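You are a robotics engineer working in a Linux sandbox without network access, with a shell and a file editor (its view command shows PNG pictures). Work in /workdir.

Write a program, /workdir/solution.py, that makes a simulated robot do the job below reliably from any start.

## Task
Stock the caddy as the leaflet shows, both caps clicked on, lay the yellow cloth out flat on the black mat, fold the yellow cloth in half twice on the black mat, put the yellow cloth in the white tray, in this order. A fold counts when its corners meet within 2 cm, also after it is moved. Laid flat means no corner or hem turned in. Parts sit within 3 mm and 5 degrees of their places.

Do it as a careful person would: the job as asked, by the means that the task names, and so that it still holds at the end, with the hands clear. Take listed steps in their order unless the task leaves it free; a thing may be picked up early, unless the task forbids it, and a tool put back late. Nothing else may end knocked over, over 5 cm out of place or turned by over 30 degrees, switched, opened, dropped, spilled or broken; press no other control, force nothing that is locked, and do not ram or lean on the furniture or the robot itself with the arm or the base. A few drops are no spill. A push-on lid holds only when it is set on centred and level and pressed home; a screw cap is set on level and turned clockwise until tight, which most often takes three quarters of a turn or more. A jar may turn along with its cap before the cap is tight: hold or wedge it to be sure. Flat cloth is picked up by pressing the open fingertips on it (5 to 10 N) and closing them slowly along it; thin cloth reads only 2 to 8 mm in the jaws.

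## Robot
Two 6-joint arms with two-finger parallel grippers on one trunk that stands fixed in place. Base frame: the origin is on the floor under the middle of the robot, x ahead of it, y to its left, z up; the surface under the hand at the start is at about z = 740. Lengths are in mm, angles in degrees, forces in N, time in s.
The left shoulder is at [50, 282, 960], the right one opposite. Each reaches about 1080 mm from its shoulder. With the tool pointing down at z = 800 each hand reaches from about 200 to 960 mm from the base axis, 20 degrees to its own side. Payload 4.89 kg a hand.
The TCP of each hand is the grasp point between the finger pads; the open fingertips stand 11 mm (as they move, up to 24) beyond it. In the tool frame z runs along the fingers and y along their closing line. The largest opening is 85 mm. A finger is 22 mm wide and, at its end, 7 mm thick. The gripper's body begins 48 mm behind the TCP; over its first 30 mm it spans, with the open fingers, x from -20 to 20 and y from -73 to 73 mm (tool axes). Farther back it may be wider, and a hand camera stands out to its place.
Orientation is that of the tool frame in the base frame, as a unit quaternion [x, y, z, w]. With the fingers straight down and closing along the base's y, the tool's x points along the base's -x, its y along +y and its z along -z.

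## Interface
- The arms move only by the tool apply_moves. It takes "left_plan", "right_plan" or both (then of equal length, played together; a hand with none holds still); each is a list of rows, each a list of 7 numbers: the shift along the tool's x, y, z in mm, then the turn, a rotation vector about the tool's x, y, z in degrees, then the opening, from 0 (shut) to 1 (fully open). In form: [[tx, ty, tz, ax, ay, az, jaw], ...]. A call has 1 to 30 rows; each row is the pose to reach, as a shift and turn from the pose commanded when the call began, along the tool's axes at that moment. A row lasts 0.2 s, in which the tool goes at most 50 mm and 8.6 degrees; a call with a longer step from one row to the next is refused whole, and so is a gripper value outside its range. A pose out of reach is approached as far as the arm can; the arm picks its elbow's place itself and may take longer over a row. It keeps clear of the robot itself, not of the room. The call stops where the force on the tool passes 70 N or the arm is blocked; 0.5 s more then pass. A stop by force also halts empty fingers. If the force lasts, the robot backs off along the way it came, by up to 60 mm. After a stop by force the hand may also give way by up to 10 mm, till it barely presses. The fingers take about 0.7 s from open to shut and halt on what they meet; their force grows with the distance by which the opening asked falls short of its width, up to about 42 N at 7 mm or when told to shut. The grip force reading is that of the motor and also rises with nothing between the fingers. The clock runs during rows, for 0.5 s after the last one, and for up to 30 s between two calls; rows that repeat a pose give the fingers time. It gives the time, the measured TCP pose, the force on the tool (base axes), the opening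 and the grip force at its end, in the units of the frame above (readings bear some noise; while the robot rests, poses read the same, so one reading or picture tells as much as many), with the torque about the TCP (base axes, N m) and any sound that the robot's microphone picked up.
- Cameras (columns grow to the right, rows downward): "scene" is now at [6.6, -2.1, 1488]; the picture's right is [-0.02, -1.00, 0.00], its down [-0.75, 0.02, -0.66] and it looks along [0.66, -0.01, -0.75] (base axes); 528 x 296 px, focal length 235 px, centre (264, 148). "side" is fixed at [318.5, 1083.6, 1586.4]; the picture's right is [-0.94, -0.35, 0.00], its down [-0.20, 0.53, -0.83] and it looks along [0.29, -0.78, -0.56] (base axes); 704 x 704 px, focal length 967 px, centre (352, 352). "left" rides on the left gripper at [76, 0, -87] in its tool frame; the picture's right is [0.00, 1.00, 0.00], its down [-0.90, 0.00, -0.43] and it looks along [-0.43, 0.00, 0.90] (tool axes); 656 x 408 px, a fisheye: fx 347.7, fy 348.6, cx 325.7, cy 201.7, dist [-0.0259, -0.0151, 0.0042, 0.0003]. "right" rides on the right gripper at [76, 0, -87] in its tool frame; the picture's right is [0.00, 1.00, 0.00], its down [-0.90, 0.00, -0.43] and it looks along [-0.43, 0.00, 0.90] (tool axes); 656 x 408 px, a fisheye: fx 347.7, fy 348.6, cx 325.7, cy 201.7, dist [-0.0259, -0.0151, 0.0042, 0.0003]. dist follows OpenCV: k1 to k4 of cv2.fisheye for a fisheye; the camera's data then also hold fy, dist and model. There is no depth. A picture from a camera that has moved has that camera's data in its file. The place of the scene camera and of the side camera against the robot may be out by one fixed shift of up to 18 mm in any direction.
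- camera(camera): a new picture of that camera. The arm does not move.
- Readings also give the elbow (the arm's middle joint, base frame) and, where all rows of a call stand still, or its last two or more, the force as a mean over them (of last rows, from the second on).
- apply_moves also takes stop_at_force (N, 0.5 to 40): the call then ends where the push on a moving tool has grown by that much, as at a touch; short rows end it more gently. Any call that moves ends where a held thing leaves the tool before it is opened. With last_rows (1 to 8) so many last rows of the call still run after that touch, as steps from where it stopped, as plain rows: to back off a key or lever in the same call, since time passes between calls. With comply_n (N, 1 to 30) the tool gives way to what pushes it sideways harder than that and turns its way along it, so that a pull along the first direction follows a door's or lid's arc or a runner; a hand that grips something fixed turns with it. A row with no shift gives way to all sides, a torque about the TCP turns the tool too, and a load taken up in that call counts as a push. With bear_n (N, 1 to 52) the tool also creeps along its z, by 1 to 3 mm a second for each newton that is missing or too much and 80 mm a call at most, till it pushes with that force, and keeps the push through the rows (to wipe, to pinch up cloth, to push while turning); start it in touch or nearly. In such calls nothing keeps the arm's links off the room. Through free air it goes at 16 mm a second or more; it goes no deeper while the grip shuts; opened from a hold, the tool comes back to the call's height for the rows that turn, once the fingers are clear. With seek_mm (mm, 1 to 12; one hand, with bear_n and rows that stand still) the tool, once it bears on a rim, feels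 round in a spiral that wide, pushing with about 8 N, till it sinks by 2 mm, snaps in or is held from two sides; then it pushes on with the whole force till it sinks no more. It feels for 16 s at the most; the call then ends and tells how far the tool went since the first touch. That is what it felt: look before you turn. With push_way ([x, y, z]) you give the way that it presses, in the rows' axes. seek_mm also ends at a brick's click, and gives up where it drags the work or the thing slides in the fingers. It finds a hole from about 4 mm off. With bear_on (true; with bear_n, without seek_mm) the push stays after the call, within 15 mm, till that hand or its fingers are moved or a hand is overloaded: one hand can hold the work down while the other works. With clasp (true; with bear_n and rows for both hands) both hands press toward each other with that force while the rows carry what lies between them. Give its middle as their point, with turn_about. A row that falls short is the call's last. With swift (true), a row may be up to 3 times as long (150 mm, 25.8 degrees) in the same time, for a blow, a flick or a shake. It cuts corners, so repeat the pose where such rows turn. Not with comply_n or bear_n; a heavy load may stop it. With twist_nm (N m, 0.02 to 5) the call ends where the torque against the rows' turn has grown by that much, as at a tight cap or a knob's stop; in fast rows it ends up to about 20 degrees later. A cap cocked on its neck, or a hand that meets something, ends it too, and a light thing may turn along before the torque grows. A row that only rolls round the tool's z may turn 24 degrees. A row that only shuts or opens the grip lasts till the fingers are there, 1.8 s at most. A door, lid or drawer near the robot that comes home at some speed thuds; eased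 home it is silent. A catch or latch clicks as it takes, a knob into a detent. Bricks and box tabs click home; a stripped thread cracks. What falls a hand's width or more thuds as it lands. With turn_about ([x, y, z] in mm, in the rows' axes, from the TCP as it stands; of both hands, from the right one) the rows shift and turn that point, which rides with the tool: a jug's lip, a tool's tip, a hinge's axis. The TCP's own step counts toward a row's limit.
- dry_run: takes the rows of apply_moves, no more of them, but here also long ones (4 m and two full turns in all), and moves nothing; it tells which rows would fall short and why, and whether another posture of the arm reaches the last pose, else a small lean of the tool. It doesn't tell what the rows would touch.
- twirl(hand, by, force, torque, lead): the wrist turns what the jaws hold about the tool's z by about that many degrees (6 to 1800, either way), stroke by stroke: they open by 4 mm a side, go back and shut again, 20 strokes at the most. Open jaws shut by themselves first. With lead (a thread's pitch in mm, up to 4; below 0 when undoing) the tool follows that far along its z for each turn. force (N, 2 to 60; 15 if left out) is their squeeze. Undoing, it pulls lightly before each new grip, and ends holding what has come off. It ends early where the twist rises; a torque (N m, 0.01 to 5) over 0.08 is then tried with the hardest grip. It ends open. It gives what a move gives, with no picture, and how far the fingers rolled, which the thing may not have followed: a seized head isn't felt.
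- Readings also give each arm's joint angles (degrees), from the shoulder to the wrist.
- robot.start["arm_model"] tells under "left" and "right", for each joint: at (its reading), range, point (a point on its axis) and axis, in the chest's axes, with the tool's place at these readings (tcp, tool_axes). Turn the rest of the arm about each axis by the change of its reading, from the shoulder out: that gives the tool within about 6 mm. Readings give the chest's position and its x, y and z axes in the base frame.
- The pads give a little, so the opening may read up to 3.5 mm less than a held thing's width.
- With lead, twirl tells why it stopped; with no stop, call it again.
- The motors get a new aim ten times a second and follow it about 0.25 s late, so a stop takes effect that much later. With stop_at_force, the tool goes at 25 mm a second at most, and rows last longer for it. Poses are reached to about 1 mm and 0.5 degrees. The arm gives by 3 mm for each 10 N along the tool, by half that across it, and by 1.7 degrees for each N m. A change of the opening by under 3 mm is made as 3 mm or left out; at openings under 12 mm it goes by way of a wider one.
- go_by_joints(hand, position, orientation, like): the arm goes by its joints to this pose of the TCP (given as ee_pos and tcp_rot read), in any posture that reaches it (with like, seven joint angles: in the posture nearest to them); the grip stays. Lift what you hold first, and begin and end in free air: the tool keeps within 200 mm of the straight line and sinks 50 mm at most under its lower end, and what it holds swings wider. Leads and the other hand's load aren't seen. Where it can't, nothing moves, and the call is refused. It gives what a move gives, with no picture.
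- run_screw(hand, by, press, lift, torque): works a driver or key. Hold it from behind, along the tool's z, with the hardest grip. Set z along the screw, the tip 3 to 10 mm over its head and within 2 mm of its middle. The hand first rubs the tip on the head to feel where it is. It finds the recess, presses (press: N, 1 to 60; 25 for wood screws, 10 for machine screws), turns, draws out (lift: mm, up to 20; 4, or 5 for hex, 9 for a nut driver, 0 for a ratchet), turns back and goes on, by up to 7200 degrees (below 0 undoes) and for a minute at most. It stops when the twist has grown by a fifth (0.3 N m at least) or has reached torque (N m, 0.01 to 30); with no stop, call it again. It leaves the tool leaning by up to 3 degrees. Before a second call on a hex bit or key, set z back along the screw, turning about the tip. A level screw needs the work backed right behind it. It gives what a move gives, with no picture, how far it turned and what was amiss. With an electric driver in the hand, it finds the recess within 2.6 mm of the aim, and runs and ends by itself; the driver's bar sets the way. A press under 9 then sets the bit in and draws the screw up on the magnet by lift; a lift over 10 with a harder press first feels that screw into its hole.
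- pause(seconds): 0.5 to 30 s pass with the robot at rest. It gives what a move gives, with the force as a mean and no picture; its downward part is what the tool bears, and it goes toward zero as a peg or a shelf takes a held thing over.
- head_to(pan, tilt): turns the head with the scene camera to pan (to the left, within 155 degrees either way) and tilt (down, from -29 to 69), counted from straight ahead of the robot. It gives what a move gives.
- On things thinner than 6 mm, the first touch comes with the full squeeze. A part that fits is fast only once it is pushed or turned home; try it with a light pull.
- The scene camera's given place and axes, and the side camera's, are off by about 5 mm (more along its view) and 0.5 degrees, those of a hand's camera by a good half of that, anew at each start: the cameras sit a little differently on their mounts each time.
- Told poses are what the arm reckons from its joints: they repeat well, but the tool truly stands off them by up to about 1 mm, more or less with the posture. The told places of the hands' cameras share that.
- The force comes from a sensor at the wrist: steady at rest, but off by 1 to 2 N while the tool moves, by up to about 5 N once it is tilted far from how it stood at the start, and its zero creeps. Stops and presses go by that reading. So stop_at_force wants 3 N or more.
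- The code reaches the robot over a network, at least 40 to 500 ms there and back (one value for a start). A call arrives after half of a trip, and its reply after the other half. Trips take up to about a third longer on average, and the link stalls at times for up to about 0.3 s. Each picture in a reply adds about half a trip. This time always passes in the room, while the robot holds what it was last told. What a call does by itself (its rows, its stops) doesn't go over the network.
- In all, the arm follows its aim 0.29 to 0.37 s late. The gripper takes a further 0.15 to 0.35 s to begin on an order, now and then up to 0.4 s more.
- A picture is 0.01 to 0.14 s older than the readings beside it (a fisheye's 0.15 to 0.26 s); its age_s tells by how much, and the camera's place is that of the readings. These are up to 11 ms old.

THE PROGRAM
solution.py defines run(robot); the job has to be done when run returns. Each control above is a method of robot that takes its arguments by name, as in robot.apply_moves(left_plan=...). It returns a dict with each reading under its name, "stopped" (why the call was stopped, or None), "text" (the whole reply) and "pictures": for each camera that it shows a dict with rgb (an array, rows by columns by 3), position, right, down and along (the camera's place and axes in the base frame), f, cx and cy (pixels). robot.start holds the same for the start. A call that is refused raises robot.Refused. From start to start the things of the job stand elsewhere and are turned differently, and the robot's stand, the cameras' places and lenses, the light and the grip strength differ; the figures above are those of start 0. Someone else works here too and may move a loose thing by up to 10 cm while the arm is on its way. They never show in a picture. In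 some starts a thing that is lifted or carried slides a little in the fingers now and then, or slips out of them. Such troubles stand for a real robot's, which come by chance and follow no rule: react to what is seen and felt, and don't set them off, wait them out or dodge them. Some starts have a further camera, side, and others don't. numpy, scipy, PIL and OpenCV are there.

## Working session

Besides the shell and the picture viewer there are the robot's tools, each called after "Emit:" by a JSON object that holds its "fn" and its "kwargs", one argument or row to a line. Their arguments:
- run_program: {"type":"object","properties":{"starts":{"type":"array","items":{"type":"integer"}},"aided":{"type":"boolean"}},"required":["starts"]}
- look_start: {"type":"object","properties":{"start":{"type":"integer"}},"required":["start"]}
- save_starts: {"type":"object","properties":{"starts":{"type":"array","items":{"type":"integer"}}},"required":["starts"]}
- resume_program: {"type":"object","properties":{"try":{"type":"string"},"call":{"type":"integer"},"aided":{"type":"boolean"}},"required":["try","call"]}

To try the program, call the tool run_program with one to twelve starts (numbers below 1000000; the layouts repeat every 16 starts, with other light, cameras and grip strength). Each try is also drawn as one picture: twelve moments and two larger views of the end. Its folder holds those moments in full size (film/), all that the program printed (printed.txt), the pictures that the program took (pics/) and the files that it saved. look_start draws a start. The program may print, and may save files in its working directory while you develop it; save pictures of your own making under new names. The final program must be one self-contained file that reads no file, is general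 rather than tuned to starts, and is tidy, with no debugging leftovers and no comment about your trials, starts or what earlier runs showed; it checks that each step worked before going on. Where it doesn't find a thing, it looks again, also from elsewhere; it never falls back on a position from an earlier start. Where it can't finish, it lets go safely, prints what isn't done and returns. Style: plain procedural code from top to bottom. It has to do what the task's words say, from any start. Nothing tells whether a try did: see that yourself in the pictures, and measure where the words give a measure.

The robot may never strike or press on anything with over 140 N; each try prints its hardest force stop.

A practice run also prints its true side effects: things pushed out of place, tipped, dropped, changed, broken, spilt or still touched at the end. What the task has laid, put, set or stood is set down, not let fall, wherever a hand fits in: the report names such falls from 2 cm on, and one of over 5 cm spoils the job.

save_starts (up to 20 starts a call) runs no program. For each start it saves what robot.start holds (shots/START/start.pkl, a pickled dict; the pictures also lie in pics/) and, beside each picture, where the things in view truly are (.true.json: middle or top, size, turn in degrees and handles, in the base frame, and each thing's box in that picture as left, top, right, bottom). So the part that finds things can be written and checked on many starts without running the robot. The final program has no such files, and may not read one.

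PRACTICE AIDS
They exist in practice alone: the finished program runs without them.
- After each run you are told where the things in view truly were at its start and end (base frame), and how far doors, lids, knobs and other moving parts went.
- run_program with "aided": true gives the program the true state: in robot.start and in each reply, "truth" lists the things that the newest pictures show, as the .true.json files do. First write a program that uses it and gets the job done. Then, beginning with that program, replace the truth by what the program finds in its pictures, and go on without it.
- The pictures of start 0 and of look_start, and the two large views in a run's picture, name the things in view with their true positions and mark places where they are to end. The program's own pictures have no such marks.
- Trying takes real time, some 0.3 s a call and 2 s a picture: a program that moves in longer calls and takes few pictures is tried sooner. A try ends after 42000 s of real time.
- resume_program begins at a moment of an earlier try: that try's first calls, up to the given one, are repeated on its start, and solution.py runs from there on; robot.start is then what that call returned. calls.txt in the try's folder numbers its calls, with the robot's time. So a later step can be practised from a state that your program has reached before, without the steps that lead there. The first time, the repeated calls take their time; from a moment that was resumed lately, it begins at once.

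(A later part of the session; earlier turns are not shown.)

Emit:
{"fn": "run_program", "kwargs": {
  "starts": [100,101,102,103,104,105,106,107,108,109,110,111],
  "aided": true
}}

```text
start 100: the program ran to its end; ended at 261 s after 141 calls; force stops 0; side effects: none; picture: runs/019_start100/film.png
truly, at the start (base frame, mm): cleaning caddy middle [604.0, 376.0, 756.0], turned -113.0 degrees; screen spray middle [434.0, 412.0, 792.0], turned 98.0 degrees; dusting brush middle [440.0, 340.0, 787.0], turned 55.0 degrees; swab tube middle [496.0, 359.0, 773.0], turned -36.0 degrees; spray cap middle [350.0, 437.0, 754.0], turned -151.0 degrees; swab tube top middle [504.0, 408.0, 750.0], turned -60.0 degrees; yellow cloth middle [838.0, -318.0, 760.0], its own corners [[835.0, -335.0, 741.0], [942.0, -280.0, 742.0], [858.0, -372.0, 768.0], [723.0, -353.0, 741.0]], 22% lying open; black mat top [584.0, 41.0, 742.0], turned -86.0 degrees; white tray top [540.0, -328.0, 744.0], turned -86.0 degrees; white tray middle [540.0, -328.0, 752.0], turned -86.0 degrees; bit packet middle [622.0, -503.0, 748.0], turned 0.0 degrees; pick tin middle [717.0, -496.0, 748.0], turned -86.0 degrees; battery packet middle [503.0, -511.0, 748.0], turned 7.0 degrees
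truly, at the end (base frame, mm): cleaning caddy middle [605.0, 376.0, 756.0], turned -113.0 degrees; screen spray middle [623.0, 420.0, 797.0], turned 96.0 degrees; dusting brush middle [603.0, 374.0, 793.0], turned 69.0 degrees; swab tube middle [587.0, 332.0, 779.0], turned -38.0 degrees; spray cap middle [623.0, 420.0, 840.0], turned -150.0 degrees; swab tube top middle [587.0, 332.0, 813.0], turned -59.0 degrees; yellow cloth middle [838.0, -318.0, 760.0], its own corners [[835.0, -335.0, 741.0], [942.0, -280.0, 742.0], [858.0, -372.0, 768.0], [723.0, -353.0, 741.0]], 22% lying open; black mat top [584.0, 41.0, 742.0], turned -86.0 degrees; white tray top [540.0, -328.0, 744.0], turned -86.0 degrees; battery packet middle [503.0, -511.0, 748.0], turned 7.0 degrees; white tray middle [540.0, -328.0, 752.0], turned -86.0 degrees; bit packet middle [622.0, -503.0, 748.0], turned 0.0 degrees; teal kit box inner wall middle [606.0, -628.0, 741.0], turned to -0.0 degrees (shut 90.0, open 0.0); teal kit box right front ear middle [483.0, -696.0, 741.0], turned to -0.0 degrees (shut 90.0, open 0.0); teal kit box wall top middle [608.0, -657.0, 741.0], turned to -0.0 degrees (shut 90.0, open 0.0); pick tin middle [717.0, -496.0, 748.0], turned -86.0 degrees
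truly, parts that move: teal kit box inner wall turns from 90 (shut) to 0 (open) degrees: -0 at the start, -0 to -0 on the way, -0 at the end; teal kit box right front ear turns from 90 (shut) to 0 (open) degrees: -0 at the start, -0 to -0 on the way, -0 at the end; teal kit box wall top turns from 90 (shut) to 0 (open) degrees: -0 at the start, -0 to -0 on the way, -0 at the end
stocked

start 101: the program ran to its end; ended at 221 s after 145 calls; force stops 0; side effects: cd swabs is still touched; picture: runs/019_start101/film.png
truly, at the start (base frame, mm): cleaning caddy middle [638.0, 447.0, 756.0], turned -91.0 degrees; screen spray middle [776.0, 437.0, 792.0], turned -93.0 degrees; dusting brush middle [450.0, 435.0, 787.0], turned 81.0 degrees; swab tube middle [708.0, 440.0, 773.0], turned 35.0 degrees; spray cap middle [514.0, 379.0, 754.0], turned -151.0 degrees; swab tube top middle [737.0, 530.0, 750.0], turned 170.0 degrees; yellow cloth middle [933.0, -240.0, 761.0], its own corners [[910.0, -261.0, 741.0], [1008.0, -211.0, 742.0], [933.0, -291.0, 778.0], [852.0, -307.0, 741.0]], 20% lying open; black mat top [654.0, 117.0, 742.0], turned -87.0 degrees; white tray top [607.0, -252.0, 744.0], turned -87.0 degrees; white tray middle [607.0, -252.0, 752.0], turned -87.0 degrees; leaflet middle [1001.0, 186.0, 873.0], turned -85.0 degrees
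truly, at the end (base frame, mm): cleaning caddy middle [638.0, 447.0, 756.0], turned -91.0 degrees; screen spray middle [638.0, 494.0, 798.0], turned -131.0 degrees; dusting brush middle [638.0, 445.0, 792.0], turned 83.0 degrees; swab tube middle [638.0, 406.0, 805.0], turned -40.0 degrees; spray cap middle [514.0, 379.0, 754.0], turned -151.0 degrees; swab tube top middle [737.0, 530.0, 750.0], turned 170.0 degrees; yellow cloth middle [933.0, -240.0, 761.0], its own corners [[910.0, -261.0, 741.0], [1008.0, -211.0, 742.0], [933.0, -291.0, 778.0], [852.0, -307.0, 741.0]], 20% lying open; black mat top [654.0, 117.0, 742.0], turned -87.0 degrees; white tray top [607.0, -252.0, 744.0], turned -87.0 degrees; battery packet middle [567.0, -434.0, 748.0], turned 6.0 degrees; teal kit box right front ear middle [546.0, -618.0, 741.0], turned to -0.0 degrees (shut 90.0, open 0.0); bit packet middle [687.0, -427.0, 748.0], turned -1.0 degrees; white tray middle [607.0, -252.0, 752.0], turned -87.0 degrees; teal kit box inner wall middle [670.0, -552.0, 741.0], turned to -0.0 degrees (shut 90.0, open 0.0); teal kit box wall top middle [672.0, -581.0, 741.0], turned to -0.0 degrees (shut 90.0, open 0.0); teal kit box front wall middle [673.0, -610.0, 741.0], turned to -0.0 degrees (shut 90.0, open 0.0)
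truly, parts that move: teal kit box right front ear turns from 90 (shut) to 0 (open) degrees: -0 at the start, -0 to -0 on the way, -0 at the end; teal kit box inner wall turns from 90 (shut) to 0 (open) degrees: -0 at the start, -0 to -0 on the way, -0 at the end; teal kit box wall top turns from 90 (shut) to 0 (open) degrees: -0 at the start, -0 to -0 on the way, -0 at the end; teal kit box front wall turns from 90 (shut) to 0 (open) degrees: -0 at the start, -0 to -0 on the way, -0 at the end
Not done: the tube would not go in

start 102: the program ran to its end; ended at 326 s after 154 calls; force stops 0; side effects: none; picture: runs/019_start102/film.png
truly, at the start (base frame, mm): cleaning caddy middle [575.0, 273.0, 758.0], turned 92.0 degrees; screen spray middle [444.0, 349.0, 792.0], turned -5.0 degrees; dusting brush middle [384.0, 336.0, 787.0], turned -24.0 degrees; swab tube middle [483.0, 403.0, 773.0], turned 154.0 degrees; spray cap middle [559.0, 406.0, 754.0], turned 136.0 degrees; swab tube top middle [789.0, 355.0, 750.0], turned 104.0 degrees; yellow cloth middle [755.0, -411.0, 769.0], its own corners [[744.0, -405.0, 741.0], [828.0, -366.0, 744.0], [693.0, -391.0, 748.0], [647.0, -396.0, 742.0]], 20% lying open; black mat top [558.0, -3.0, 742.0], turned -97.0 degrees; white tray top [445.0, -357.0, 744.0], turned -97.0 degrees; white tray middle [445.0, -357.0, 752.0], turned -97.0 degrees; bit packet middle [493.0, -544.0, 748.0], turned -11.0 degrees; pick tin middle [587.0, -555.0, 748.0], turned -97.0 degrees; battery packet middle [374.0, -529.0, 748.0], turned -4.0 degrees; teal kit box inner wall middle [453.0, -664.0, 741.0], turned to -0.0 degrees (shut 90.0, open 0.0)
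truly, at the end (base frame, mm): cleaning caddy middle [575.0, 273.0, 758.0], turned 93.0 degrees; screen spray middle [578.0, 226.0, 800.0], turned 47.0 degrees; dusting brush middle [575.0, 275.0, 794.0], turned -25.0 degrees; swab tube middle [574.0, 321.0, 780.0], turned 154.0 degrees; spray cap middle [578.0, 227.0, 842.0], turned 135.0 degrees; swab tube top middle [574.0, 321.0, 813.0], turned 100.0 degrees; yellow cloth middle [755.0, -411.0, 769.0], its own corners [[744.0, -405.0, 741.0], [828.0, -366.0, 744.0], [693.0, -391.0, 748.0], [647.0, -396.0, 742.0]], 20% lying open; black mat top [558.0, -3.0, 742.0], turned -97.0 degrees; white tray top [445.0, -357.0, 744.0], turned -97.0 degrees; white tray middle [445.0, -357.0, 752.0], turned -97.0 degrees; battery packet middle [374.0, -529.0, 748.0], turned -4.0 degrees; bit packet middle [493.0, -544.0, 748.0], turned -11.0 degrees; pick tin middle [587.0, -555.0, 748.0], turned -97.0 degrees; teal kit box inner wall middle [453.0, -664.0, 741.0], turned to -0.0 degrees (shut 90.0, open 0.0); teal kit box wall top middle [450.0, -692.0, 741.0], turned to -0.0 degrees (shut 90.0, open 0.0); teal kit box front wall middle [447.0, -721.0, 741.0], turned to -0.0 degrees (shut 90.0, open 0.0)
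truly, parts that move: teal kit box inner wall turns from 90 (shut) to 0 (open) degrees: -0 at the start, -0 to -0 on the way, -0 at the end; teal kit box wall top turns from 90 (shut) to 0 (open) degrees: -0 at the start, -0 to -0 on the way, -0 at the end; teal kit box front wall turns from 90 (shut) to 0 (open) degrees: -0 at the start, -0 to -0 on the way, -0 at the end
stocked

start 103: the program ran to its end; ended at 271 s after 142 calls; force stops 0; side effects: none; picture: runs/019_start103/film.png
truly, at the start (base frame, mm): cleaning caddy middle [762.0, 356.0, 756.0], turned -176.0 degrees; screen spray middle [602.0, 297.0, 792.0], turned -162.0 degrees; dusting brush middle [596.0, 376.0, 787.0], turned -50.0 degrees; swab tube middle [529.0, 302.0, 773.0], turned -17.0 degrees; spray cap middle [476.0, 247.0, 754.0], turned -140.0 degrees; swab tube top middle [539.0, 361.0, 750.0], turned 76.0 degrees; yellow cloth middle [883.0, -337.0, 763.0], its own corners [[873.0, -345.0, 741.0], [982.0, -318.0, 742.0], [879.0, -392.0, 774.0], [778.0, -367.0, 741.0]], 23% lying open; black mat top [697.0, -37.0, 742.0], turned -90.0 degrees; white tray top [626.0, -402.0, 744.0], turned -90.0 degrees; white tray middle [626.0, -402.0, 752.0], turned -90.0 degrees; bit packet middle [696.0, -582.0, 748.0], turned -4.0 degrees; pick tin middle [791.0, -583.0, 748.0], turned -90.0 degrees; battery packet middle [576.0, -582.0, 748.0], turned 3.0 degrees; teal kit box inner wall middle [670.0, -706.0, 741.0], turned to -0.0 degrees (shut 90.0, open 0.0)
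truly, at the end (base frame, mm): cleaning caddy middle [762.0, 356.0, 756.0], turned -176.0 degrees; screen spray middle [810.0, 360.0, 797.0], turned 157.0 degrees; dusting brush middle [761.0, 355.0, 793.0], turned -51.0 degrees; swab tube middle [716.0, 352.0, 779.0], turned -15.0 degrees; spray cap middle [810.0, 360.0, 840.0], turned -140.0 degrees; swab tube top middle [716.0, 352.0, 813.0], turned 77.0 degrees; yellow cloth middle [883.0, -337.0, 763.0], its own corners [[873.0, -345.0, 741.0], [982.0, -318.0, 742.0], [879.0, -392.0, 774.0], [778.0, -367.0, 741.0]], 23% lying open; black mat top [697.0, -37.0, 742.0], turned -90.0 degrees; white tray top [626.0, -402.0, 744.0], turned -90.0 degrees; battery packet middle [576.0, -582.0, 748.0], turned 3.0 degrees; white tray middle [626.0, -402.0, 752.0], turned -90.0 degrees; bit packet middle [696.0, -582.0, 748.0], turned -4.0 degrees; teal kit box right front ear middle [542.0, -764.0, 741.0], turned to -0.0 degrees (shut 90.0, open 0.0); teal kit box inner wall middle [670.0, -706.0, 741.0], turned to -0.0 degrees (shut 90.0, open 0.0)
truly, parts that move: teal kit box inner wall turns from 90 (shut) to 0 (open) degrees: -0 at the start, -0 to -0 on the way, -0 at the end; teal kit box right front ear turns from 90 (shut) to 0 (open) degrees: -0 at the start, -0 to -0 on the way, -0 at the end
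stocked

start 104: the program ran to its end; ended at 297 s after 173 calls; force stops 0; side effects: none; picture: runs/019_start104/film.png
truly, at the start (base frame, mm): cleaning caddy middle [664.0, 370.0, 758.0], turned -174.0 degrees; screen spray middle [504.0, 373.0, 792.0], turned -68.0 degrees; dusting brush middle [439.0, 490.0, 787.0], turned -144.0 degrees; swab tube middle [437.0, 438.0, 773.0], turned 3.0 degrees; spray cap middle [390.0, 396.0, 754.0], turned 176.0 degrees; swab tube top middle [689.0, 496.0, 750.0], turned -33.0 degrees; yellow cloth middle [835.0, -195.0, 763.0], its own corners [[826.0, -211.0, 741.0], [935.0, -186.0, 741.0], [865.0, -206.0, 800.0], [724.0, -208.0, 741.0]], 22% lying open; black mat top [595.0, 105.0, 742.0], turned -84.0 degrees; white tray top [563.0, -265.0, 744.0], turned -84.0 degrees; white tray middle [563.0, -265.0, 752.0], turned -84.0 degrees; bit packet middle [650.0, -437.0, 748.0], turned 2.0 degrees; battery packet middle [531.0, -449.0, 748.0], turned 9.0 degrees; pick tin middle [745.0, -428.0, 748.0], turned -84.0 degrees; teal kit box inner wall middle [638.0, -563.0, 741.0], turned to -0.0 degrees (shut 90.0, open 0.0); teal kit box wall top middle [641.0, -592.0, 741.0], turned to -0.0 degrees (shut 90.0, open 0.0)
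truly, at the end (base frame, mm): cleaning caddy middle [665.0, 370.0, 758.0], turned -174.0 degrees; screen spray middle [712.0, 377.0, 799.0], turned -69.0 degrees; dusting brush middle [663.0, 371.0, 794.0], turned 156.0 degrees; swab tube middle [618.0, 366.0, 781.0], turned 2.0 degrees; spray cap middle [712.0, 379.0, 842.0], turned 175.0 degrees; swab tube top middle [618.0, 368.0, 814.0], turned -36.0 degrees; yellow cloth middle [835.0, -195.0, 763.0], its own corners [[826.0, -211.0, 741.0], [935.0, -186.0, 741.0], [865.0, -206.0, 800.0], [724.0, -208.0, 741.0]], 22% lying open; black mat top [595.0, 105.0, 742.0], turned -84.0 degrees; white tray top [563.0, -265.0, 744.0], turned -84.0 degrees; battery packet middle [531.0, -449.0, 748.0], turned 9.0 degrees; bit packet middle [650.0, -437.0, 748.0], turned 2.0 degrees; teal kit box right front ear middle [517.0, -634.0, 741.0], turned to -0.0 degrees (shut 90.0, open 0.0); white tray middle [563.0, -265.0, 752.0], turned -84.0 degrees; leaflet middle [951.0, 165.0, 873.0], turned -83.0 degrees; teal kit box inner wall middle [638.0, -563.0, 741.0], turned to -0.0 degrees (shut 90.0, open 0.0); teal kit box wall top middle [641.0, -592.0, 741.0], turned to -0.0 degrees (shut 90.0, open 0.0)
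truly, parts that move: teal kit box inner wall turns from 90 (shut) to 0 (open) degrees: -0 at the start, -0 to -0 on the way, -0 at the end; teal kit box wall top turns from 90 (shut) to 0 (open) degrees: -0 at the start, -0 to -0 on the way, -0 at the end; teal kit box right front ear turns from 90 (shut) to 0 (open) degrees: -0 at the start, -0 to -0 on the way, -0 at the end; teal kit box front wall turns from 90 (shut) to 0 (open) degrees: -0 at the start, -0 to -0 on the way, -0 at the end
stocked

start 105: the program ran to its end; ended at 229 s after 139 calls; force stops 0; side effects: none; picture: runs/019_start105/film.png
truly, at the start (base frame, mm): cleaning caddy middle [606.0, 279.0, 756.0], turned -42.0 degrees; screen spray middle [373.0, 345.0, 792.0], turned 1.0 degrees; dusting brush middle [487.0, 252.0, 787.0], turned 44.0 degrees; swab tube middle [698.0, 179.0, 773.0], turned 6.0 degrees; spray cap middle [400.0, 204.0, 754.0], turned -92.0 degrees; swab tube top middle [405.0, 256.0, 750.0], turned -113.0 degrees; yellow cloth middle [755.0, -367.0, 760.0], its own corners [[737.0, -380.0, 741.0], [836.0, -323.0, 742.0], [739.0, -433.0, 755.0], [671.0, -440.0, 743.0]], 19% lying open; black mat top [556.0, -87.0, 742.0], turned -88.0 degrees; white tray top [498.0, -454.0, 744.0], turned -88.0 degrees; white tray middle [498.0, -454.0, 752.0], turned -88.0 degrees; bit packet middle [574.0, -631.0, 748.0], turned -2.0 degrees; pick tin middle [668.0, -628.0, 748.0], turned -88.0 degrees; leaflet middle [917.0, -17.0, 873.0], turned -88.0 degrees; battery packet middle [454.0, -635.0, 748.0], turned 5.0 degrees
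truly, at the end (base frame, mm): cleaning caddy middle [606.0, 279.0, 756.0], turned -42.0 degrees; screen spray middle [572.0, 312.0, 797.0], turned 3.0 degrees; dusting brush middle [608.0, 278.0, 793.0], turned 46.0 degrees; swab tube middle [641.0, 248.0, 779.0], turned 3.0 degrees; spray cap middle [572.0, 312.0, 840.0], turned -62.0 degrees; swab tube top middle [641.0, 248.0, 813.0], turned -115.0 degrees; yellow cloth middle [755.0, -367.0, 760.0], its own corners [[737.0, -380.0, 741.0], [836.0, -323.0, 742.0], [739.0, -433.0, 755.0], [671.0, -440.0, 743.0]], 19% lying open; black mat top [556.0, -87.0, 742.0], turned -88.0 degrees; white tray top [498.0, -454.0, 744.0], turned -88.0 degrees; white tray middle [498.0, -454.0, 752.0], turned -88.0 degrees; battery packet middle [454.0, -635.0, 748.0], turned 5.0 degrees; bit packet middle [574.0, -631.0, 748.0], turned -2.0 degrees; pick tin middle [668.0, -628.0, 748.0], turned -88.0 degrees; teal kit box inner wall middle [553.0, -756.0, 741.0], turned to -0.0 degrees (shut 90.0, open 0.0); leaflet middle [917.0, -17.0, 873.0], turned -88.0 degrees; teal kit box wall top middle [553.0, -785.0, 741.0], turned to -0.0 degrees (shut 90.0, open 0.0)
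truly, parts that move: teal kit box inner wall turns from 90 (shut) to 0 (open) degrees: -0 at the start, -0 to -0 on the way, -0 at the end; teal kit box wall top turns from 90 (shut) to 0 (open) degrees: -0 at the start, -0 to -0 on the way, -0 at the end
stocked

start 106: the program ran to its end; ended at 322 s after 209 calls; force stops 0; side effects: none; picture: runs/019_start106/film.png
truly, at the start (base frame, mm): cleaning caddy middle [627.0, 406.0, 756.0], turned -164.0 degrees; screen spray middle [761.0, 353.0, 792.0], turned 1.0 degrees; dusting brush middle [484.0, 330.0, 787.0], turned -70.0 degrees; swab tube middle [700.0, 296.0, 773.0], turned 176.0 degrees; spray cap middle [567.0, 301.0, 754.0], turned 152.0 degrees; swab tube top middle [476.0, 413.0, 750.0], turned 157.0 degrees; yellow cloth middle [932.0, -305.0, 765.0], its own corners [[919.0, -321.0, 742.0], [1030.0, -302.0, 742.0], [907.0, -366.0, 741.0], [839.0, -339.0, 741.0]], 19% lying open; black mat top [652.0, 14.0, 742.0], turned -88.0 degrees; white tray top [597.0, -354.0, 744.0], turned -88.0 degrees; white tray middle [597.0, -354.0, 752.0], turned -88.0 degrees; battery packet middle [555.0, -536.0, 748.0], turned 5.0 degrees; bit packet middle [675.0, -531.0, 748.0], turned -2.0 degrees; pick tin middle [770.0, -527.0, 748.0], turned -88.0 degrees
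truly, at the end (base frame, mm): cleaning caddy middle [627.0, 406.0, 756.0], turned -164.0 degrees; screen spray middle [673.0, 419.0, 797.0], turned 3.0 degrees; dusting brush middle [626.0, 405.0, 793.0], turned -70.0 degrees; swab tube middle [582.0, 393.0, 779.0], turned 177.0 degrees; spray cap middle [673.0, 419.0, 840.0], turned 131.0 degrees; swab tube top middle [582.0, 393.0, 813.0], turned 155.0 degrees; yellow cloth middle [932.0, -305.0, 765.0], its own corners [[919.0, -321.0, 742.0], [1030.0, -302.0, 742.0], [907.0, -366.0, 741.0], [839.0, -339.0, 741.0]], 19% lying open; black mat top [652.0, 14.0, 742.0], turned -88.0 degrees; white tray top [597.0, -354.0, 744.0], turned -88.0 degrees; battery packet middle [555.0, -536.0, 748.0], turned 5.0 degrees; white tray middle [597.0, -354.0, 752.0], turned -88.0 degrees; bit packet middle [675.0, -531.0, 748.0], turned -2.0 degrees; teal kit box right front ear middle [530.0, -719.0, 741.0], turned to -0.0 degrees (shut 90.0, open 0.0); teal kit box inner wall middle [655.0, -656.0, 741.0], turned to -0.0 degrees (shut 90.0, open 0.0); teal kit box wall top middle [656.0, -684.0, 741.0], turned to -0.0 degrees (shut 90.0, open 0.0); pick tin middle [770.0, -527.0, 748.0], turned -88.0 degrees
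truly, parts that move: teal kit box right front ear turns from 90 (shut) to 0 (open) degrees: -0 at the start, -0 to -0 on the way, -0 at the end; teal kit box inner wall turns from 90 (shut) to 0 (open) degrees: -0 at the start, -0 to -0 on the way, -0 at the end; teal kit box wall top turns from 90 (shut) to 0 (open) degrees: -0 at the start, -0 to -0 on the way, -0 at the end
stocked

start 107: the program ran to its end; ended at 253 s after 133 calls; force stops 0; side effects: none; picture: runs/019_start107/film.png
truly, at the start (base frame, mm): cleaning caddy middle [624.0, 347.0, 758.0], turned -39.0 degrees; screen spray middle [757.0, 410.0, 792.0], turned 102.0 degrees; dusting brush middle [837.0, 482.0, 787.0], turned 87.0 degrees; swab tube middle [496.0, 387.0, 773.0], turned -35.0 degrees; spray cap middle [579.0, 457.0, 754.0], turned 111.0 degrees; swab tube top middle [524.0, 451.0, 750.0], turned 31.0 degrees; yellow cloth middle [916.0, -341.0, 761.0], its own corners [[905.0, -341.0, 741.0], [1033.0, -357.0, 742.0], [865.0, -395.0, 768.0], [814.0, -316.0, 741.0]], 22% lying open; black mat top [692.0, 84.0, 742.0], turned -90.0 degrees; white tray top [624.0, -281.0, 744.0], turned -90.0 degrees; white tray middle [624.0, -281.0, 752.0], turned -90.0 degrees; bit packet middle [695.0, -461.0, 748.0], turned -4.0 degrees; battery packet middle [575.0, -462.0, 748.0], turned 3.0 degrees; pick tin middle [790.0, -460.0, 748.0], turned -90.0 degrees; teal kit box inner wall middle [671.0, -585.0, 741.0], turned to -0.0 degrees (shut 90.0, open 0.0)
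truly, at the end (base frame, mm): cleaning caddy middle [624.0, 347.0, 758.0], turned -39.0 degrees; screen spray middle [588.0, 377.0, 798.0], turned 102.0 degrees; dusting brush middle [626.0, 347.0, 794.0], turned 88.0 degrees; swab tube middle [660.0, 318.0, 781.0], turned -34.0 degrees; spray cap middle [588.0, 378.0, 841.0], turned -57.0 degrees; swab tube top middle [660.0, 319.0, 815.0], turned -169.0 degrees; yellow cloth middle [916.0, -341.0, 761.0], its own corners [[905.0, -341.0, 741.0], [1033.0, -357.0, 742.0], [865.0, -395.0, 768.0], [814.0, -316.0, 741.0]], 22% lying open; black mat top [692.0, 84.0, 742.0], turned -90.0 degrees; white tray top [624.0, -281.0, 744.0], turned -90.0 degrees; battery packet middle [575.0, -462.0, 748.0], turned 3.0 degrees; teal kit box right front ear middle [544.0, -644.0, 741.0], turned to -0.0 degrees (shut 90.0, open 0.0); white tray middle [624.0, -281.0, 752.0], turned -90.0 degrees; bit packet middle [695.0, -461.0, 748.0], turned -4.0 degrees; teal kit box inner wall middle [671.0, -585.0, 741.0], turned to -0.0 degrees (shut 90.0, open 0.0); teal kit box wall top middle [671.0, -614.0, 741.0], turned to -0.0 degrees (shut 90.0, open 0.0); teal kit box front wall middle [672.0, -643.0, 741.0], turned to -0.0 degrees (shut 90.0, open 0.0)
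truly, parts that move: teal kit box inner wall turns from 90 (shut) to 0 (open) degrees: -0 at the start, -0 to -0 on the way, -0 at the end; teal kit box right front ear turns from 90 (shut) to 0 (open) degrees: -0 at the start, -0 to -0 on the way, -0 at the end; teal kit box wall top turns from 90 (shut) to 0 (open) degrees: -0 at the start, -0 to -0 on the way, -0 at the end; teal kit box front wall turns from 90 (shut) to 0 (open) degrees: -0 at the start, -0 to -0 on the way, -0 at the end
stocked

start 108: the program ran to its end; ended at 238 s after 136 calls; force stops 0; side effects: none; picture: runs/019_start108/film.png
truly, at the start (base frame, mm): cleaning caddy middle [772.0, 423.0, 756.0], turned -150.0 degrees; screen spray middle [655.0, 368.0, 792.0], turned -106.0 degrees; dusting brush middle [443.0, 408.0, 787.0], turned 29.0 degrees; swab tube middle [428.0, 331.0, 773.0], turned -173.0 degrees; spray cap middle [544.0, 409.0, 754.0], turned -91.0 degrees; swab tube top middle [552.0, 459.0, 750.0], turned 160.0 degrees; yellow cloth middle [827.0, -258.0, 762.0], its own corners [[810.0, -275.0, 741.0], [918.0, -250.0, 742.0], [744.0, -300.0, 756.0], [725.0, -297.0, 741.0]], 17% lying open; black mat top [621.0, 53.0, 742.0], turned -87.0 degrees; white tray top [568.0, -315.0, 744.0], turned -87.0 degrees; white tray middle [568.0, -315.0, 752.0], turned -87.0 degrees; battery packet middle [527.0, -497.0, 748.0], turned 6.0 degrees; bit packet middle [647.0, -491.0, 748.0], turned -1.0 degrees; pick tin middle [742.0, -487.0, 748.0], turned -87.0 degrees
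truly, at the end (base frame, mm): cleaning caddy middle [772.0, 423.0, 756.0], turned -150.0 degrees; screen spray middle [813.0, 447.0, 797.0], turned -103.0 degrees; dusting brush middle [770.0, 422.0, 793.0], turned 30.0 degrees; swab tube middle [732.0, 400.0, 779.0], turned -174.0 degrees; spray cap middle [813.0, 447.0, 840.0], turned -121.0 degrees; swab tube top middle [732.0, 400.0, 813.0], turned 162.0 degrees; yellow cloth middle [827.0, -258.0, 762.0], its own corners [[810.0, -275.0, 741.0], [918.0, -250.0, 742.0], [744.0, -300.0, 756.0], [725.0, -297.0, 741.0]], 17% lying open; black mat top [621.0, 53.0, 742.0], turned -87.0 degrees; white tray top [568.0, -315.0, 744.0], turned -87.0 degrees; battery packet middle [527.0, -497.0, 748.0], turned 6.0 degrees; white tray middle [568.0, -315.0, 752.0], turned -87.0 degrees; bit packet middle [647.0, -491.0, 748.0], turned -1.0 degrees; teal kit box right front ear middle [503.0, -680.0, 741.0], turned to -0.0 degrees (shut 90.0, open 0.0); teal kit box inner wall middle [628.0, -616.0, 741.0], turned to -0.0 degrees (shut 90.0, open 0.0); teal kit box wall top middle [629.0, -645.0, 741.0], turned to -0.0 degrees (shut 90.0, open 0.0); teal kit box front wall middle [630.0, -674.0, 741.0], turned to -0.0 degrees (shut 90.0, open 0.0)
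truly, parts that move: teal kit box right front ear turns from 90 (shut) to 0 (open) degrees: -0 at the start, -0 to -0 on the way, -0 at the end; teal kit box inner wall turns from 90 (shut) to 0 (open) degrees: -0 at the start, -0 to -0 on the way, -0 at the end; teal kit box wall top turns from 90 (shut) to 0 (open) degrees: -0 at the start, -0 to -0 on the way, -0 at the end; teal kit box front wall turns from 90 (shut) to 0 (open) degrees: -0 at the start, -0 to -0 on the way, -0 at the end
stocked

start 109: the program ran to its end; ended at 218 s after 140 calls; force stops 0; side effects: cd swabs is still touched; picture: runs/019_start109/film.png
truly, at the start (base frame, mm): cleaning caddy middle [632.0, 345.0, 756.0], turned -159.0 degrees; screen spray middle [446.0, 381.0, 792.0], turned 48.0 degrees; dusting brush middle [457.0, 293.0, 787.0], turned -67.0 degrees; swab tube middle [377.0, 400.0, 773.0], turned -48.0 degrees; spray cap middle [508.0, 278.0, 754.0], turned -163.0 degrees; swab tube top middle [502.0, 353.0, 750.0], turned 119.0 degrees; yellow cloth middle [763.0, -336.0, 758.0], its own corners [[743.0, -331.0, 741.0], [867.0, -298.0, 742.0], [777.0, -389.0, 743.0], [666.0, -419.0, 741.0]], 25% lying open; black mat top [602.0, -15.0, 742.0], turned -90.0 degrees; white tray top [530.0, -380.0, 744.0], turned -90.0 degrees; white tray middle [530.0, -380.0, 752.0], turned -90.0 degrees; battery packet middle [478.0, -559.0, 748.0], turned 3.0 degrees; bit packet middle [598.0, -560.0, 748.0], turned -4.0 degrees; pick tin middle [693.0, -561.0, 748.0], turned -90.0 degrees
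truly, at the end (base frame, mm): cleaning caddy middle [632.0, 345.0, 756.0], turned -159.0 degrees; screen spray middle [676.0, 362.0, 798.0], turned 30.0 degrees; dusting brush middle [631.0, 344.0, 793.0], turned -61.0 degrees; swab tube middle [593.0, 330.0, 805.0], turned -47.0 degrees; spray cap middle [508.0, 278.0, 754.0], turned -163.0 degrees; swab tube top middle [502.0, 353.0, 750.0], turned 119.0 degrees; yellow cloth middle [763.0, -336.0, 758.0], its own corners [[743.0, -331.0, 741.0], [867.0, -298.0, 742.0], [777.0, -389.0, 743.0], [666.0, -419.0, 741.0]], 25% lying open; black mat top [602.0, -15.0, 742.0], turned -90.0 degrees; white tray top [530.0, -380.0, 744.0], turned -90.0 degrees; white tray middle [530.0, -380.0, 752.0], turned -90.0 degrees; battery packet middle [478.0, -559.0, 748.0], turned 3.0 degrees; bit packet middle [598.0, -560.0, 748.0], turned -4.0 degrees; teal kit box inner wall middle [573.0, -684.0, 741.0], turned to -0.0 degrees (shut 90.0, open 0.0); pick tin middle [693.0, -561.0, 748.0], turned -90.0 degrees; teal kit box right front ear middle [444.0, -741.0, 741.0], turned to -0.0 degrees (shut 90.0, open 0.0); teal kit box wall top middle [572.0, -713.0, 741.0], turned to -0.0 degrees (shut 90.0, open 0.0)
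truly, parts that move: teal kit box inner wall turns from 90 (shut) to 0 (open) degrees: -0 at the start, -0 to -0 on the way, -0 at the end; teal kit box right front ear turns from 90 (shut) to 0 (open) degrees: -0 at the start, -0 to -0 on the way, -0 at the end; teal kit box wall top turns from 90 (shut) to 0 (open) degrees: -0 at the start, -0 to -0 on the way, -0 at the end
Not done: the tube would not go in

start 110: the program ran to its end; ended at 282 s after 135 calls; force stops 0; side effects: none; picture: runs/019_start110/film.png
truly, at the start (base frame, mm): cleaning caddy middle [775.0, 217.0, 757.0], turned 93.0 degrees; screen spray middle [610.0, 330.0, 792.0], turned 144.0 degrees; dusting brush middle [677.0, 277.0, 787.0], turned -35.0 degrees; swab tube middle [703.0, 333.0, 773.0], turned -41.0 degrees; spray cap middle [567.0, 251.0, 754.0], turned 165.0 degrees; swab tube top middle [557.0, 370.0, 750.0], turned 129.0 degrees; yellow cloth middle [826.0, -423.0, 762.0], its own corners [[796.0, -440.0, 744.0], [894.0, -421.0, 742.0], [773.0, -426.0, 756.0], [731.0, -474.0, 741.0]], 23% lying open; black mat top [674.0, -55.0, 742.0], turned -97.0 degrees; white tray top [562.0, -409.0, 744.0], turned -97.0 degrees; white tray middle [562.0, -409.0, 752.0], turned -97.0 degrees; bit packet middle [610.0, -596.0, 748.0], turned -11.0 degrees; battery packet middle [491.0, -582.0, 748.0], turned -4.0 degrees
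truly, at the end (base frame, mm): cleaning caddy middle [775.0, 217.0, 757.0], turned 93.0 degrees; screen spray middle [778.0, 170.0, 800.0], turned 142.0 degrees; dusting brush middle [775.0, 219.0, 794.0], turned -37.0 degrees; swab tube middle [772.0, 264.0, 780.0], turned -43.0 degrees; spray cap middle [778.0, 171.0, 842.0], turned 167.0 degrees; swab tube top middle [772.0, 264.0, 813.0], turned 128.0 degrees; yellow cloth middle [826.0, -423.0, 762.0], its own corners [[796.0, -440.0, 744.0], [894.0, -421.0, 742.0], [773.0, -426.0, 756.0], [731.0, -474.0, 741.0]], 23% lying open; black mat top [674.0, -55.0, 742.0], turned -97.0 degrees; white tray top [562.0, -409.0, 744.0], turned -97.0 degrees; white tray middle [562.0, -409.0, 752.0], turned -97.0 degrees; battery packet middle [491.0, -582.0, 748.0], turned -4.0 degrees; leaflet middle [1032.0, -13.0, 873.0], turned -98.0 degrees; bit packet middle [610.0, -596.0, 748.0], turned -11.0 degrees; teal kit box inner wall middle [571.0, -716.0, 741.0], turned to -0.0 degrees (shut 90.0, open 0.0); pick tin middle [705.0, -608.0, 748.0], turned -97.0 degrees; teal kit box right front ear middle [437.0, -760.0, 741.0], turned to -0.0 degrees (shut 90.0, open 0.0)
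truly, parts that move: teal kit box inner wall turns from 90 (shut) to 0 (open) degrees: -0 at the start, -0 to -0 on the way, -0 at the end; teal kit box right front ear turns from 90 (shut) to 0 (open) degrees: -0 at the start, -0 to -0 on the way, -0 at the end; teal kit box wall top turns from 90 (shut) to 0 (open) degrees: -0 at the start, -0 to -0 on the way, -0 at the end
stocked

start 111: the program ran to its end; ended at 263 s after 150 calls; force stops 0; side effects: none; picture: runs/019_start111/film.png
truly, at the start (base frame, mm): cleaning caddy middle [550.0, 444.0, 756.0], turned -81.0 degrees; screen spray middle [352.0, 342.0, 792.0], turned -21.0 degrees; dusting brush middle [625.0, 437.0, 787.0], turned -32.0 degrees; swab tube middle [418.0, 347.0, 773.0], turned 76.0 degrees; spray cap middle [478.0, 422.0, 754.0], turned 66.0 degrees; swab tube top middle [388.0, 451.0, 750.0], turned -26.0 degrees; yellow cloth middle [877.0, -245.0, 762.0], its own corners [[864.0, -262.0, 742.0], [975.0, -243.0, 742.0], [850.0, -294.0, 756.0], [776.0, -287.0, 741.0]], 19% lying open; black mat top [599.0, 79.0, 742.0], turned -84.0 degrees; white tray top [567.0, -291.0, 744.0], turned -84.0 degrees; white tray middle [567.0, -291.0, 752.0], turned -84.0 degrees; bit packet middle [655.0, -463.0, 748.0], turned 2.0 degrees; battery packet middle [535.0, -475.0, 748.0], turned 9.0 degrees; pick tin middle [749.0, -453.0, 748.0], turned -84.0 degrees; leaflet middle [942.0, 180.0, 873.0], turned -82.0 degrees
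truly, at the end (base frame, mm): cleaning caddy middle [550.0, 444.0, 756.0], turned -81.0 degrees; screen spray middle [543.0, 490.0, 797.0], turned -57.0 degrees; dusting brush middle [550.0, 441.0, 792.0], turned -98.0 degrees; swab tube middle [558.0, 398.0, 779.0], turned 72.0 degrees; spray cap middle [543.0, 490.0, 840.0], turned 143.0 degrees; swab tube top middle [558.0, 398.0, 813.0], turned -36.0 degrees; yellow cloth middle [877.0, -245.0, 762.0], its own corners [[864.0, -262.0, 742.0], [975.0, -243.0, 742.0], [850.0, -294.0, 756.0], [776.0, -287.0, 741.0]], 19% lying open; black mat top [599.0, 79.0, 742.0], turned -84.0 degrees; white tray top [567.0, -291.0, 744.0], turned -84.0 degrees; battery packet middle [535.0, -475.0, 748.0], turned 9.0 degrees; white tray middle [567.0, -291.0, 752.0], turned -84.0 degrees; bit packet middle [655.0, -463.0, 748.0], turned 2.0 degrees; teal kit box right front ear middle [521.0, -660.0, 741.0], turned to -0.0 degrees (shut 90.0, open 0.0); teal kit box inner wall middle [642.0, -589.0, 741.0], turned to -0.0 degrees (shut 90.0, open 0.0); teal kit box wall top middle [645.0, -617.0, 741.0], turned to -0.0 degrees (shut 90.0, open 0.0); teal kit box front wall middle [648.0, -647.0, 741.0], turned to -0.0 degrees (shut 90.0, open 0.0)
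truly, parts that move: teal kit box right front ear turns from 90 (shut) to 0 (open) degrees: -0 at the start, -0 to -0 on the way, -0 at the end; teal kit box inner wall turns from 90 (shut) to 0 (open) degrees: -0 at the start, -0 to -0 on the way, -0 at the end; teal kit box wall top turns from 90 (shut) to 0 (open) degrees: -0 at the start, -0 to -0 on the way, -0 at the end; teal kit box front wall turns from 90 (shut) to 0 (open) degrees: -0 at the start, -0 to -0 on the way, -0 at the end
stocked
```

```bash
cd /workdir && for s in 100 101 102 103 104 105 106 107 108 109 110 111; do f=runs/019_start$s/log.txt; echo "$s: $(for p in spray brush tube white red; do echo -n "$p $(grep -c "# hover $p" $f)/$(grep -c "# set $p" $f) "; done) $(grep '# calibrated' $f | sed 's/.*\] \([0-9.]* \[.*\)/\1/') $(grep 'pick_part/jaws' $f | head -1 | grep -o 'g[0-9]*') $(tail -1 $f)"; done; grep -h "# set tube\|# held tube\|sight caddy tube\|between tube" runs/019_start109/log.txt | head -14;  grep -h "# set tube\|# held tube\|sight caddy tube\|between tube" runs/019_start101/log.txt | head -9; grep -h -B1 "# pushed" runs/019_start10[0235]/log.txt | grep push_home | cut -c1-110 | head -30
```

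```text
100: spray 1/1 brush 1/1 tube 1/1 white 1/1 red 1/2  0.71 [-0.1  -0.91  3.23  0.22 -0.26  0.04] g36 real time 281.99
101: spray 1/1 brush 1/2 tube 1/16 white 0/0 red 0/0  0.61 [ 2.45 -1.19 -2.89 -0.09 -0.24  0.19] g33 real time 259.10
102: spray 1/1 brush 1/1 tube 1/1 white 1/1 red 2/1  0.79 [ 0.96  5.04 -5.97  0.27  0.02  0.19] g38 real time 325.42
103: spray 1/1 brush 1/1 tube 1/1 white 1/2 red 1/1  0.78 [ 3.01  2.25 -1.3   0.49 -0.3   0.63] g41 real time 285.03
104: spray 1/5 brush 1/1 tube 1/2 white 1/2 red 1/2  0.81 [-0.15  1.46  6.33  0.23 -0.15 -0.41] g30 real time 334.60
105: spray 1/1 brush 1/1 tube 1/1 white 1/1 red 1/1  0.78 [ 1.07  1.94  4.04  0.34 -0.23  0.63] g23 real time 257.28
106: spray 1/8 brush 1/1 tube 1/10 white 1/1 red 1/2  0.72 [ 4.88  0.36  0.59  0.07 -0.17  0.46] g41 real time 372.31
107: spray 1/1 brush 1/1 tube 1/1 white 1/1 red 1/1  0.89 [ 1.23 -0.76 -3.05  0.05  0.22 -0.31] g25 real time 276.44
108: spray 1/1 brush 1/1 tube 1/1 white 1/1 red 1/1  0.78 [ 0.91 -3.06  2.95 -0.28 -0.13 -0.41] g36 real time 262.57
109: spray 1/1 brush 1/1 tube 1/16 white 0/0 red 0/0  0.76 [ 2.62  0.2  -1.5   0.17 -0.23  0.81] g41 real time 249.66
110: spray 1/1 brush 1/1 tube 1/1 white 1/1 red 1/1  0.81 [ 2.82  2.98 -4.59  0.08 -0.33  0.25] g29 real time 281.89
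111: spray 1/1 brush 1/1 tube 1/1 white 1/1 red 1/2  0.81 [-0.82 -1.06  8.93  0.21 -0.54  0.48] g24 real time 296.23
  # between tube 1.00 [377.27 400.2  740.82] 0.82 [376.8 400.  799.6]
  # held tube [ 3.03  0.1  51.56] [ 0.03  0.   -1.  ] 0.64 0.89
  # sight caddy tube [588.25 328.54 746.71] 0.68
  # held tube [ 3.27  0.19 51.57] [ 0.03  0.   -1.  ] 0.94 0.94
  # sight caddy tube [588.24 328.41 746.71] 0.58
  # set tube 33.69 None [-0.79 -0.27  0.  ]
  # held tube [ 3.3   0.19 51.57] [ 0.03  0.   -1.  ] 0.97 0.97
  # sight caddy tube [588.27 328.37 746.71] 0.62
  # set tube 33.70 None [-0.64 -0.24  0.  ]
  # held tube [ 3.32  0.16 51.57] [ 0.03  0.   -1.  ] 0.95 0.95
  # sight caddy tube [588.29 328.5  746.71] 0.60
  # set tube 33.81 None [-0.36 -0.31  0.  ]
  # held tube [ 3.22  0.2  51.56] [ 0.03 -0.   -1.  ] 0.94 0.94
  # sight caddy tube [588.34 328.52 746.71] 0.59
  # between tube 0.85 [707.76 440.37 741.39] 0.62 [707.7 440.4 799.9]
  # held tube [ 4.71 -0.29 48.25] [ 0.04  0.   -1.  ] 0.65 0.89
  # sight caddy tube [637.27 399.22 746.93] 0.63
  # held tube [ 4.85 -0.66 48.26] [ 0.04 -0.01 -1.  ] 0.86 0.86
  # sight caddy tube [637.67 399.85 746.92] 0.54
  # set tube 37.29 None [-0.04 -0.21  0.  ]
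  # held tube [ 4.86 -0.67 48.26] [ 0.04 -0.   -1.  ] 0.92 0.92
  # sight caddy tube [637.57 399.88 746.92] 0.57
  # set tube 37.29 None [ 0.2  -0.25  0.  ]
101 push_home/shift 2 t196 2s l [622.3, 419.1, 856.1] F[-1, 0, 7] w27.0 g36  
102 push_home/shift 2 t197 2s l [622.2, 418.7, 855.9] F[0, 1, 11] w27.0 g36  
103 push_home/shift 2 t198 2s l [622.2, 419.0, 855.9] F[-1, 0, 15] w27.0 g36  
104 push_home/shift 2 t200 2s l [622.4, 418.9, 855.0] F[-2, 1, 21] w27.0 g36  snap
132 push_home/shift 2 t245 2s l [586.5, 333.2, 830.4] F[0, 0, 9] w23.6 g36  
133 push_home/shift 2 t246 2s l [586.8, 333.4, 830.3] F[0, 0, 14] w23.6 g36  
134 push_home/shift 2 t248 2s l [587.9, 333.0, 830.0] F[-1, 0, 18] w23.6 g36  
135 push_home/shift 2 t249 2s l [587.4, 333.3, 829.1] F[-1, 1, 21] w23.6 g36  snap
35 push_home/shift 2 t76 2s l [577.0, 227.1, 820.9] F[-1, 0, 6] w33.7 g38  
36 push_home/shift 2 t77 2s l [577.0, 226.9, 820.8] F[-3, -1, 13] w33.7 g38  
103 push_home/shift 2 t224 2s l [577.0, 228.4, 858.4] F[0, 0, 7] w26.3 g38  
104 push_home/shift 2 t225 2s l [577.4, 228.3, 858.1] F[-1, -1, 12] w26.3 g38  
105 push_home/shift 2 t226 2s l [577.1, 227.8, 857.7] F[-1, -1, 16] w26.3 g38  
106 push_home/shift 2 t228 2s l [577.8, 227.6, 857.2] F[-2, -1, 22] w26.3 g38  
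107 push_home/shift 2 t229 2s l [577.5, 227.7, 856.7] F[-4, 1, 25] w26.3 g38  snap
144 push_home/shift 2 t308 2s l [573.8, 321.3, 831.6] F[0, 0, 7] w23.7 g38  
145 push_home/shift 2 t310 2s l [574.9, 321.4, 831.3] F[-1, 0, 12] w23.7 g38  
146 push_home/shift 2 t311 2s l [575.3, 321.4, 831.2] F[-1, 0, 17] w23.7 g38  
147 push_home/shift 2 t312 2s l [575.3, 321.6, 830.9] F[-1, 0, 24] w23.7 g38  
148 push_home/shift 2 t314 2s l [575.0, 321.5, 829.9] F[-3, -1, 27] w23.7 g38  snap
106 push_home/shift 2 t209 2s l [809.0, 359.6, 856.8] F[-2, -1, 5] w26.9 g41  
107 push_home/shift 2 t210 2s l [809.3, 359.5, 856.5] F[-2, -1, 9] w26.9 g41  
108 push_home/shift 2 t212 2s l [809.2, 359.5, 856.4] F[-2, -1, 13] w26.9 g40  
109 push_home/shift 2 t213 2s l [809.0, 359.2, 855.3] F[-3, -1, 17] w26.9 g41  snap
133 push_home/shift 2 t255 2s l [717.8, 352.1, 830.8] F[0, -1, 6] w23.5 g40  
134 push_home/shift 2 t256 2s l [717.9, 352.2, 830.7] F[-1, -1, 11] w23.5 g41  
135 push_home/shift 2 t257 2s l [718.1, 352.2, 830.6] F[-2, -1, 14] w23.5 g40  
136 push_home/shift 2 t258 2s l [718.2, 352.1, 829.3] F[-1, -1, 18] w23.5 g41  snap
34 push_home/shift 2 t68 1s l [571.8, 311.0, 818.6] F[-1, 0, 5] w33.6 g22  
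35 push_home/shift 2 t69 1s l [571.8, 310.9, 818.6] F[-4, 0, 13] w33.6 g23  
```

```bash
cd /workdir && grep -h "CAM left stock_caddy/put_in\|# set\|# held\|sight caddy" runs/019_start106/log.txt | cut -c1-120 | awk 'NR<=11 || (NR>=32 && NR<=35) || (NR>=43 && NR<=53) || (NR>=82 && NR<=85)'; grep -h "hover red\|between red\|swab tube top" runs/019_start102/log.txt | cut -c1-200 | tail -9; grep -B1 "held tube" runs/019_start109/log.txt | head -4
```

```text
31 CAM left stock_caddy/put_in ('screen spray', [673, 419, 916], 0)
  # held spray [ 0.38  0.03 69.45] [-0.01 -0.   -1.  ] 0.73 0.73
  # sight caddy spray [672.44 417.99 746.42] 0.43
33 CAM left stock_caddy/put_in ('screen spray', [673, 419, 828], 0)
  # held spray [ 1.03  0.21 69.45] [-0.01 -0.   -1.  ] 0.76 0.76
  # sight caddy spray [672.67 418.49 746.42] 0.52
  # set spray 26.83 None [ 0.62  0.3  -0.  ]
37 CAM left stock_caddy/put_in ('screen spray', [674, 419, 828], 1)
  # held spray [ 1.12  0.34 69.44] [-0.01 -0.   -1.  ] 0.76 0.76
  # sight caddy spray [672.51 418.36 746.42] 0.55
  # set spray 25.83 None [-0.18 -0.78  0.  ]
61 CAM left stock_caddy/put_in
  # held spray [ 1.32  0.02 69.44] [-0.02 -0.   -1.  ] 0.75 0.75
  # sight caddy spray [672.45 418.33 746.41] 0.52
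  # set spray 0.93 None [-0.73  0.26  0.  ]
107 CAM left stock_caddy/put_in ('swab tube', [582, 393, 898], 0)
  # held tube [ 0.12  0.52 57.94] [-0.01 -0.01 -1.  ] 0.73 0.73
  # sight caddy tube [582.34 392.48 746.57] 0.60
109 CAM left stock_caddy/put_in ('swab tube', [583, 392, 809], 1)
  # held tube [ 0.62  0.29 57.94] [-0.01 -0.01 -1.  ] 0.77 0.77
  # sight caddy tube [582.07 392.68 746.57] 0.55
  # set tube 26.39 None [-0.12  0.01  0.  ]
113 CAM left stock_caddy/put_in ('swab tube', [583, 393, 809], 1)
  # held tube [ 0.72  0.34 57.94] [-0.01 -0.01 -1.  ] 0.74 0.74
  # sight caddy tube [581.79 392.56 746.57] 0.51
  # set tube 26.19 None [ 0.34 -0.74  0.  ]
145 CAM left stock_caddy/put_in ('swab tube', [583, 393, 809], 1)
  # held tube [ 0.51  0.19 57.94] [-0.02 -0.01 -1.  ] 0.72 0.72
  # sight caddy tube [582.08 392.36 746.57] 0.44
  # set tube 0.99 None [-1.77  0.75  0.  ]
3 CAM left find_mat ('cleaning caddy', [575, 273, 758], 1) ('screen spray', [444, 349, 792], 0) ('dusting brush', [384, 336, 787], 0) ('swab tube', [483, 403, 773], 0) ('spray cap', [559, 406, 754], 0
  # hover red top 0.92 [788.74 356.25 739.97] 40.00
122 CAM left stock_caddy/pick_part ('swab tube top', [726, 402, 750], 0)
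  # between red top 0.00 [788.74 354.25 739.97] 0.00 [788.9 356.3 768.3]
  # hover red top 0.78 [725.9  403.55 739.96] 40.00
  # between red top 0.99 [725.51 402.88 738.33] 0.63 [725.8 403.  767.8]
140 CAM left stock_caddy/put_in ('swab tube top', [573, 323, 878], 1)
142 CAM left stock_caddy/put_in ('swab tube top', [572, 320, 835], 2)
152 CAM left look_both_ways ('swab tube', [574, 321, 780], 1) ('swab tube top', [574, 321, 813], 1)
75 CAM left stock_caddy/put_in ('swab tube', [590, 327, 899], 0)
  # held tube [ 3.03  0.1  51.56] [ 0.03  0.   -1.  ] 0.64 0.89
--
77 CAM left stock_caddy/put_in ('swab tube', [592, 330, 805], 2)
```

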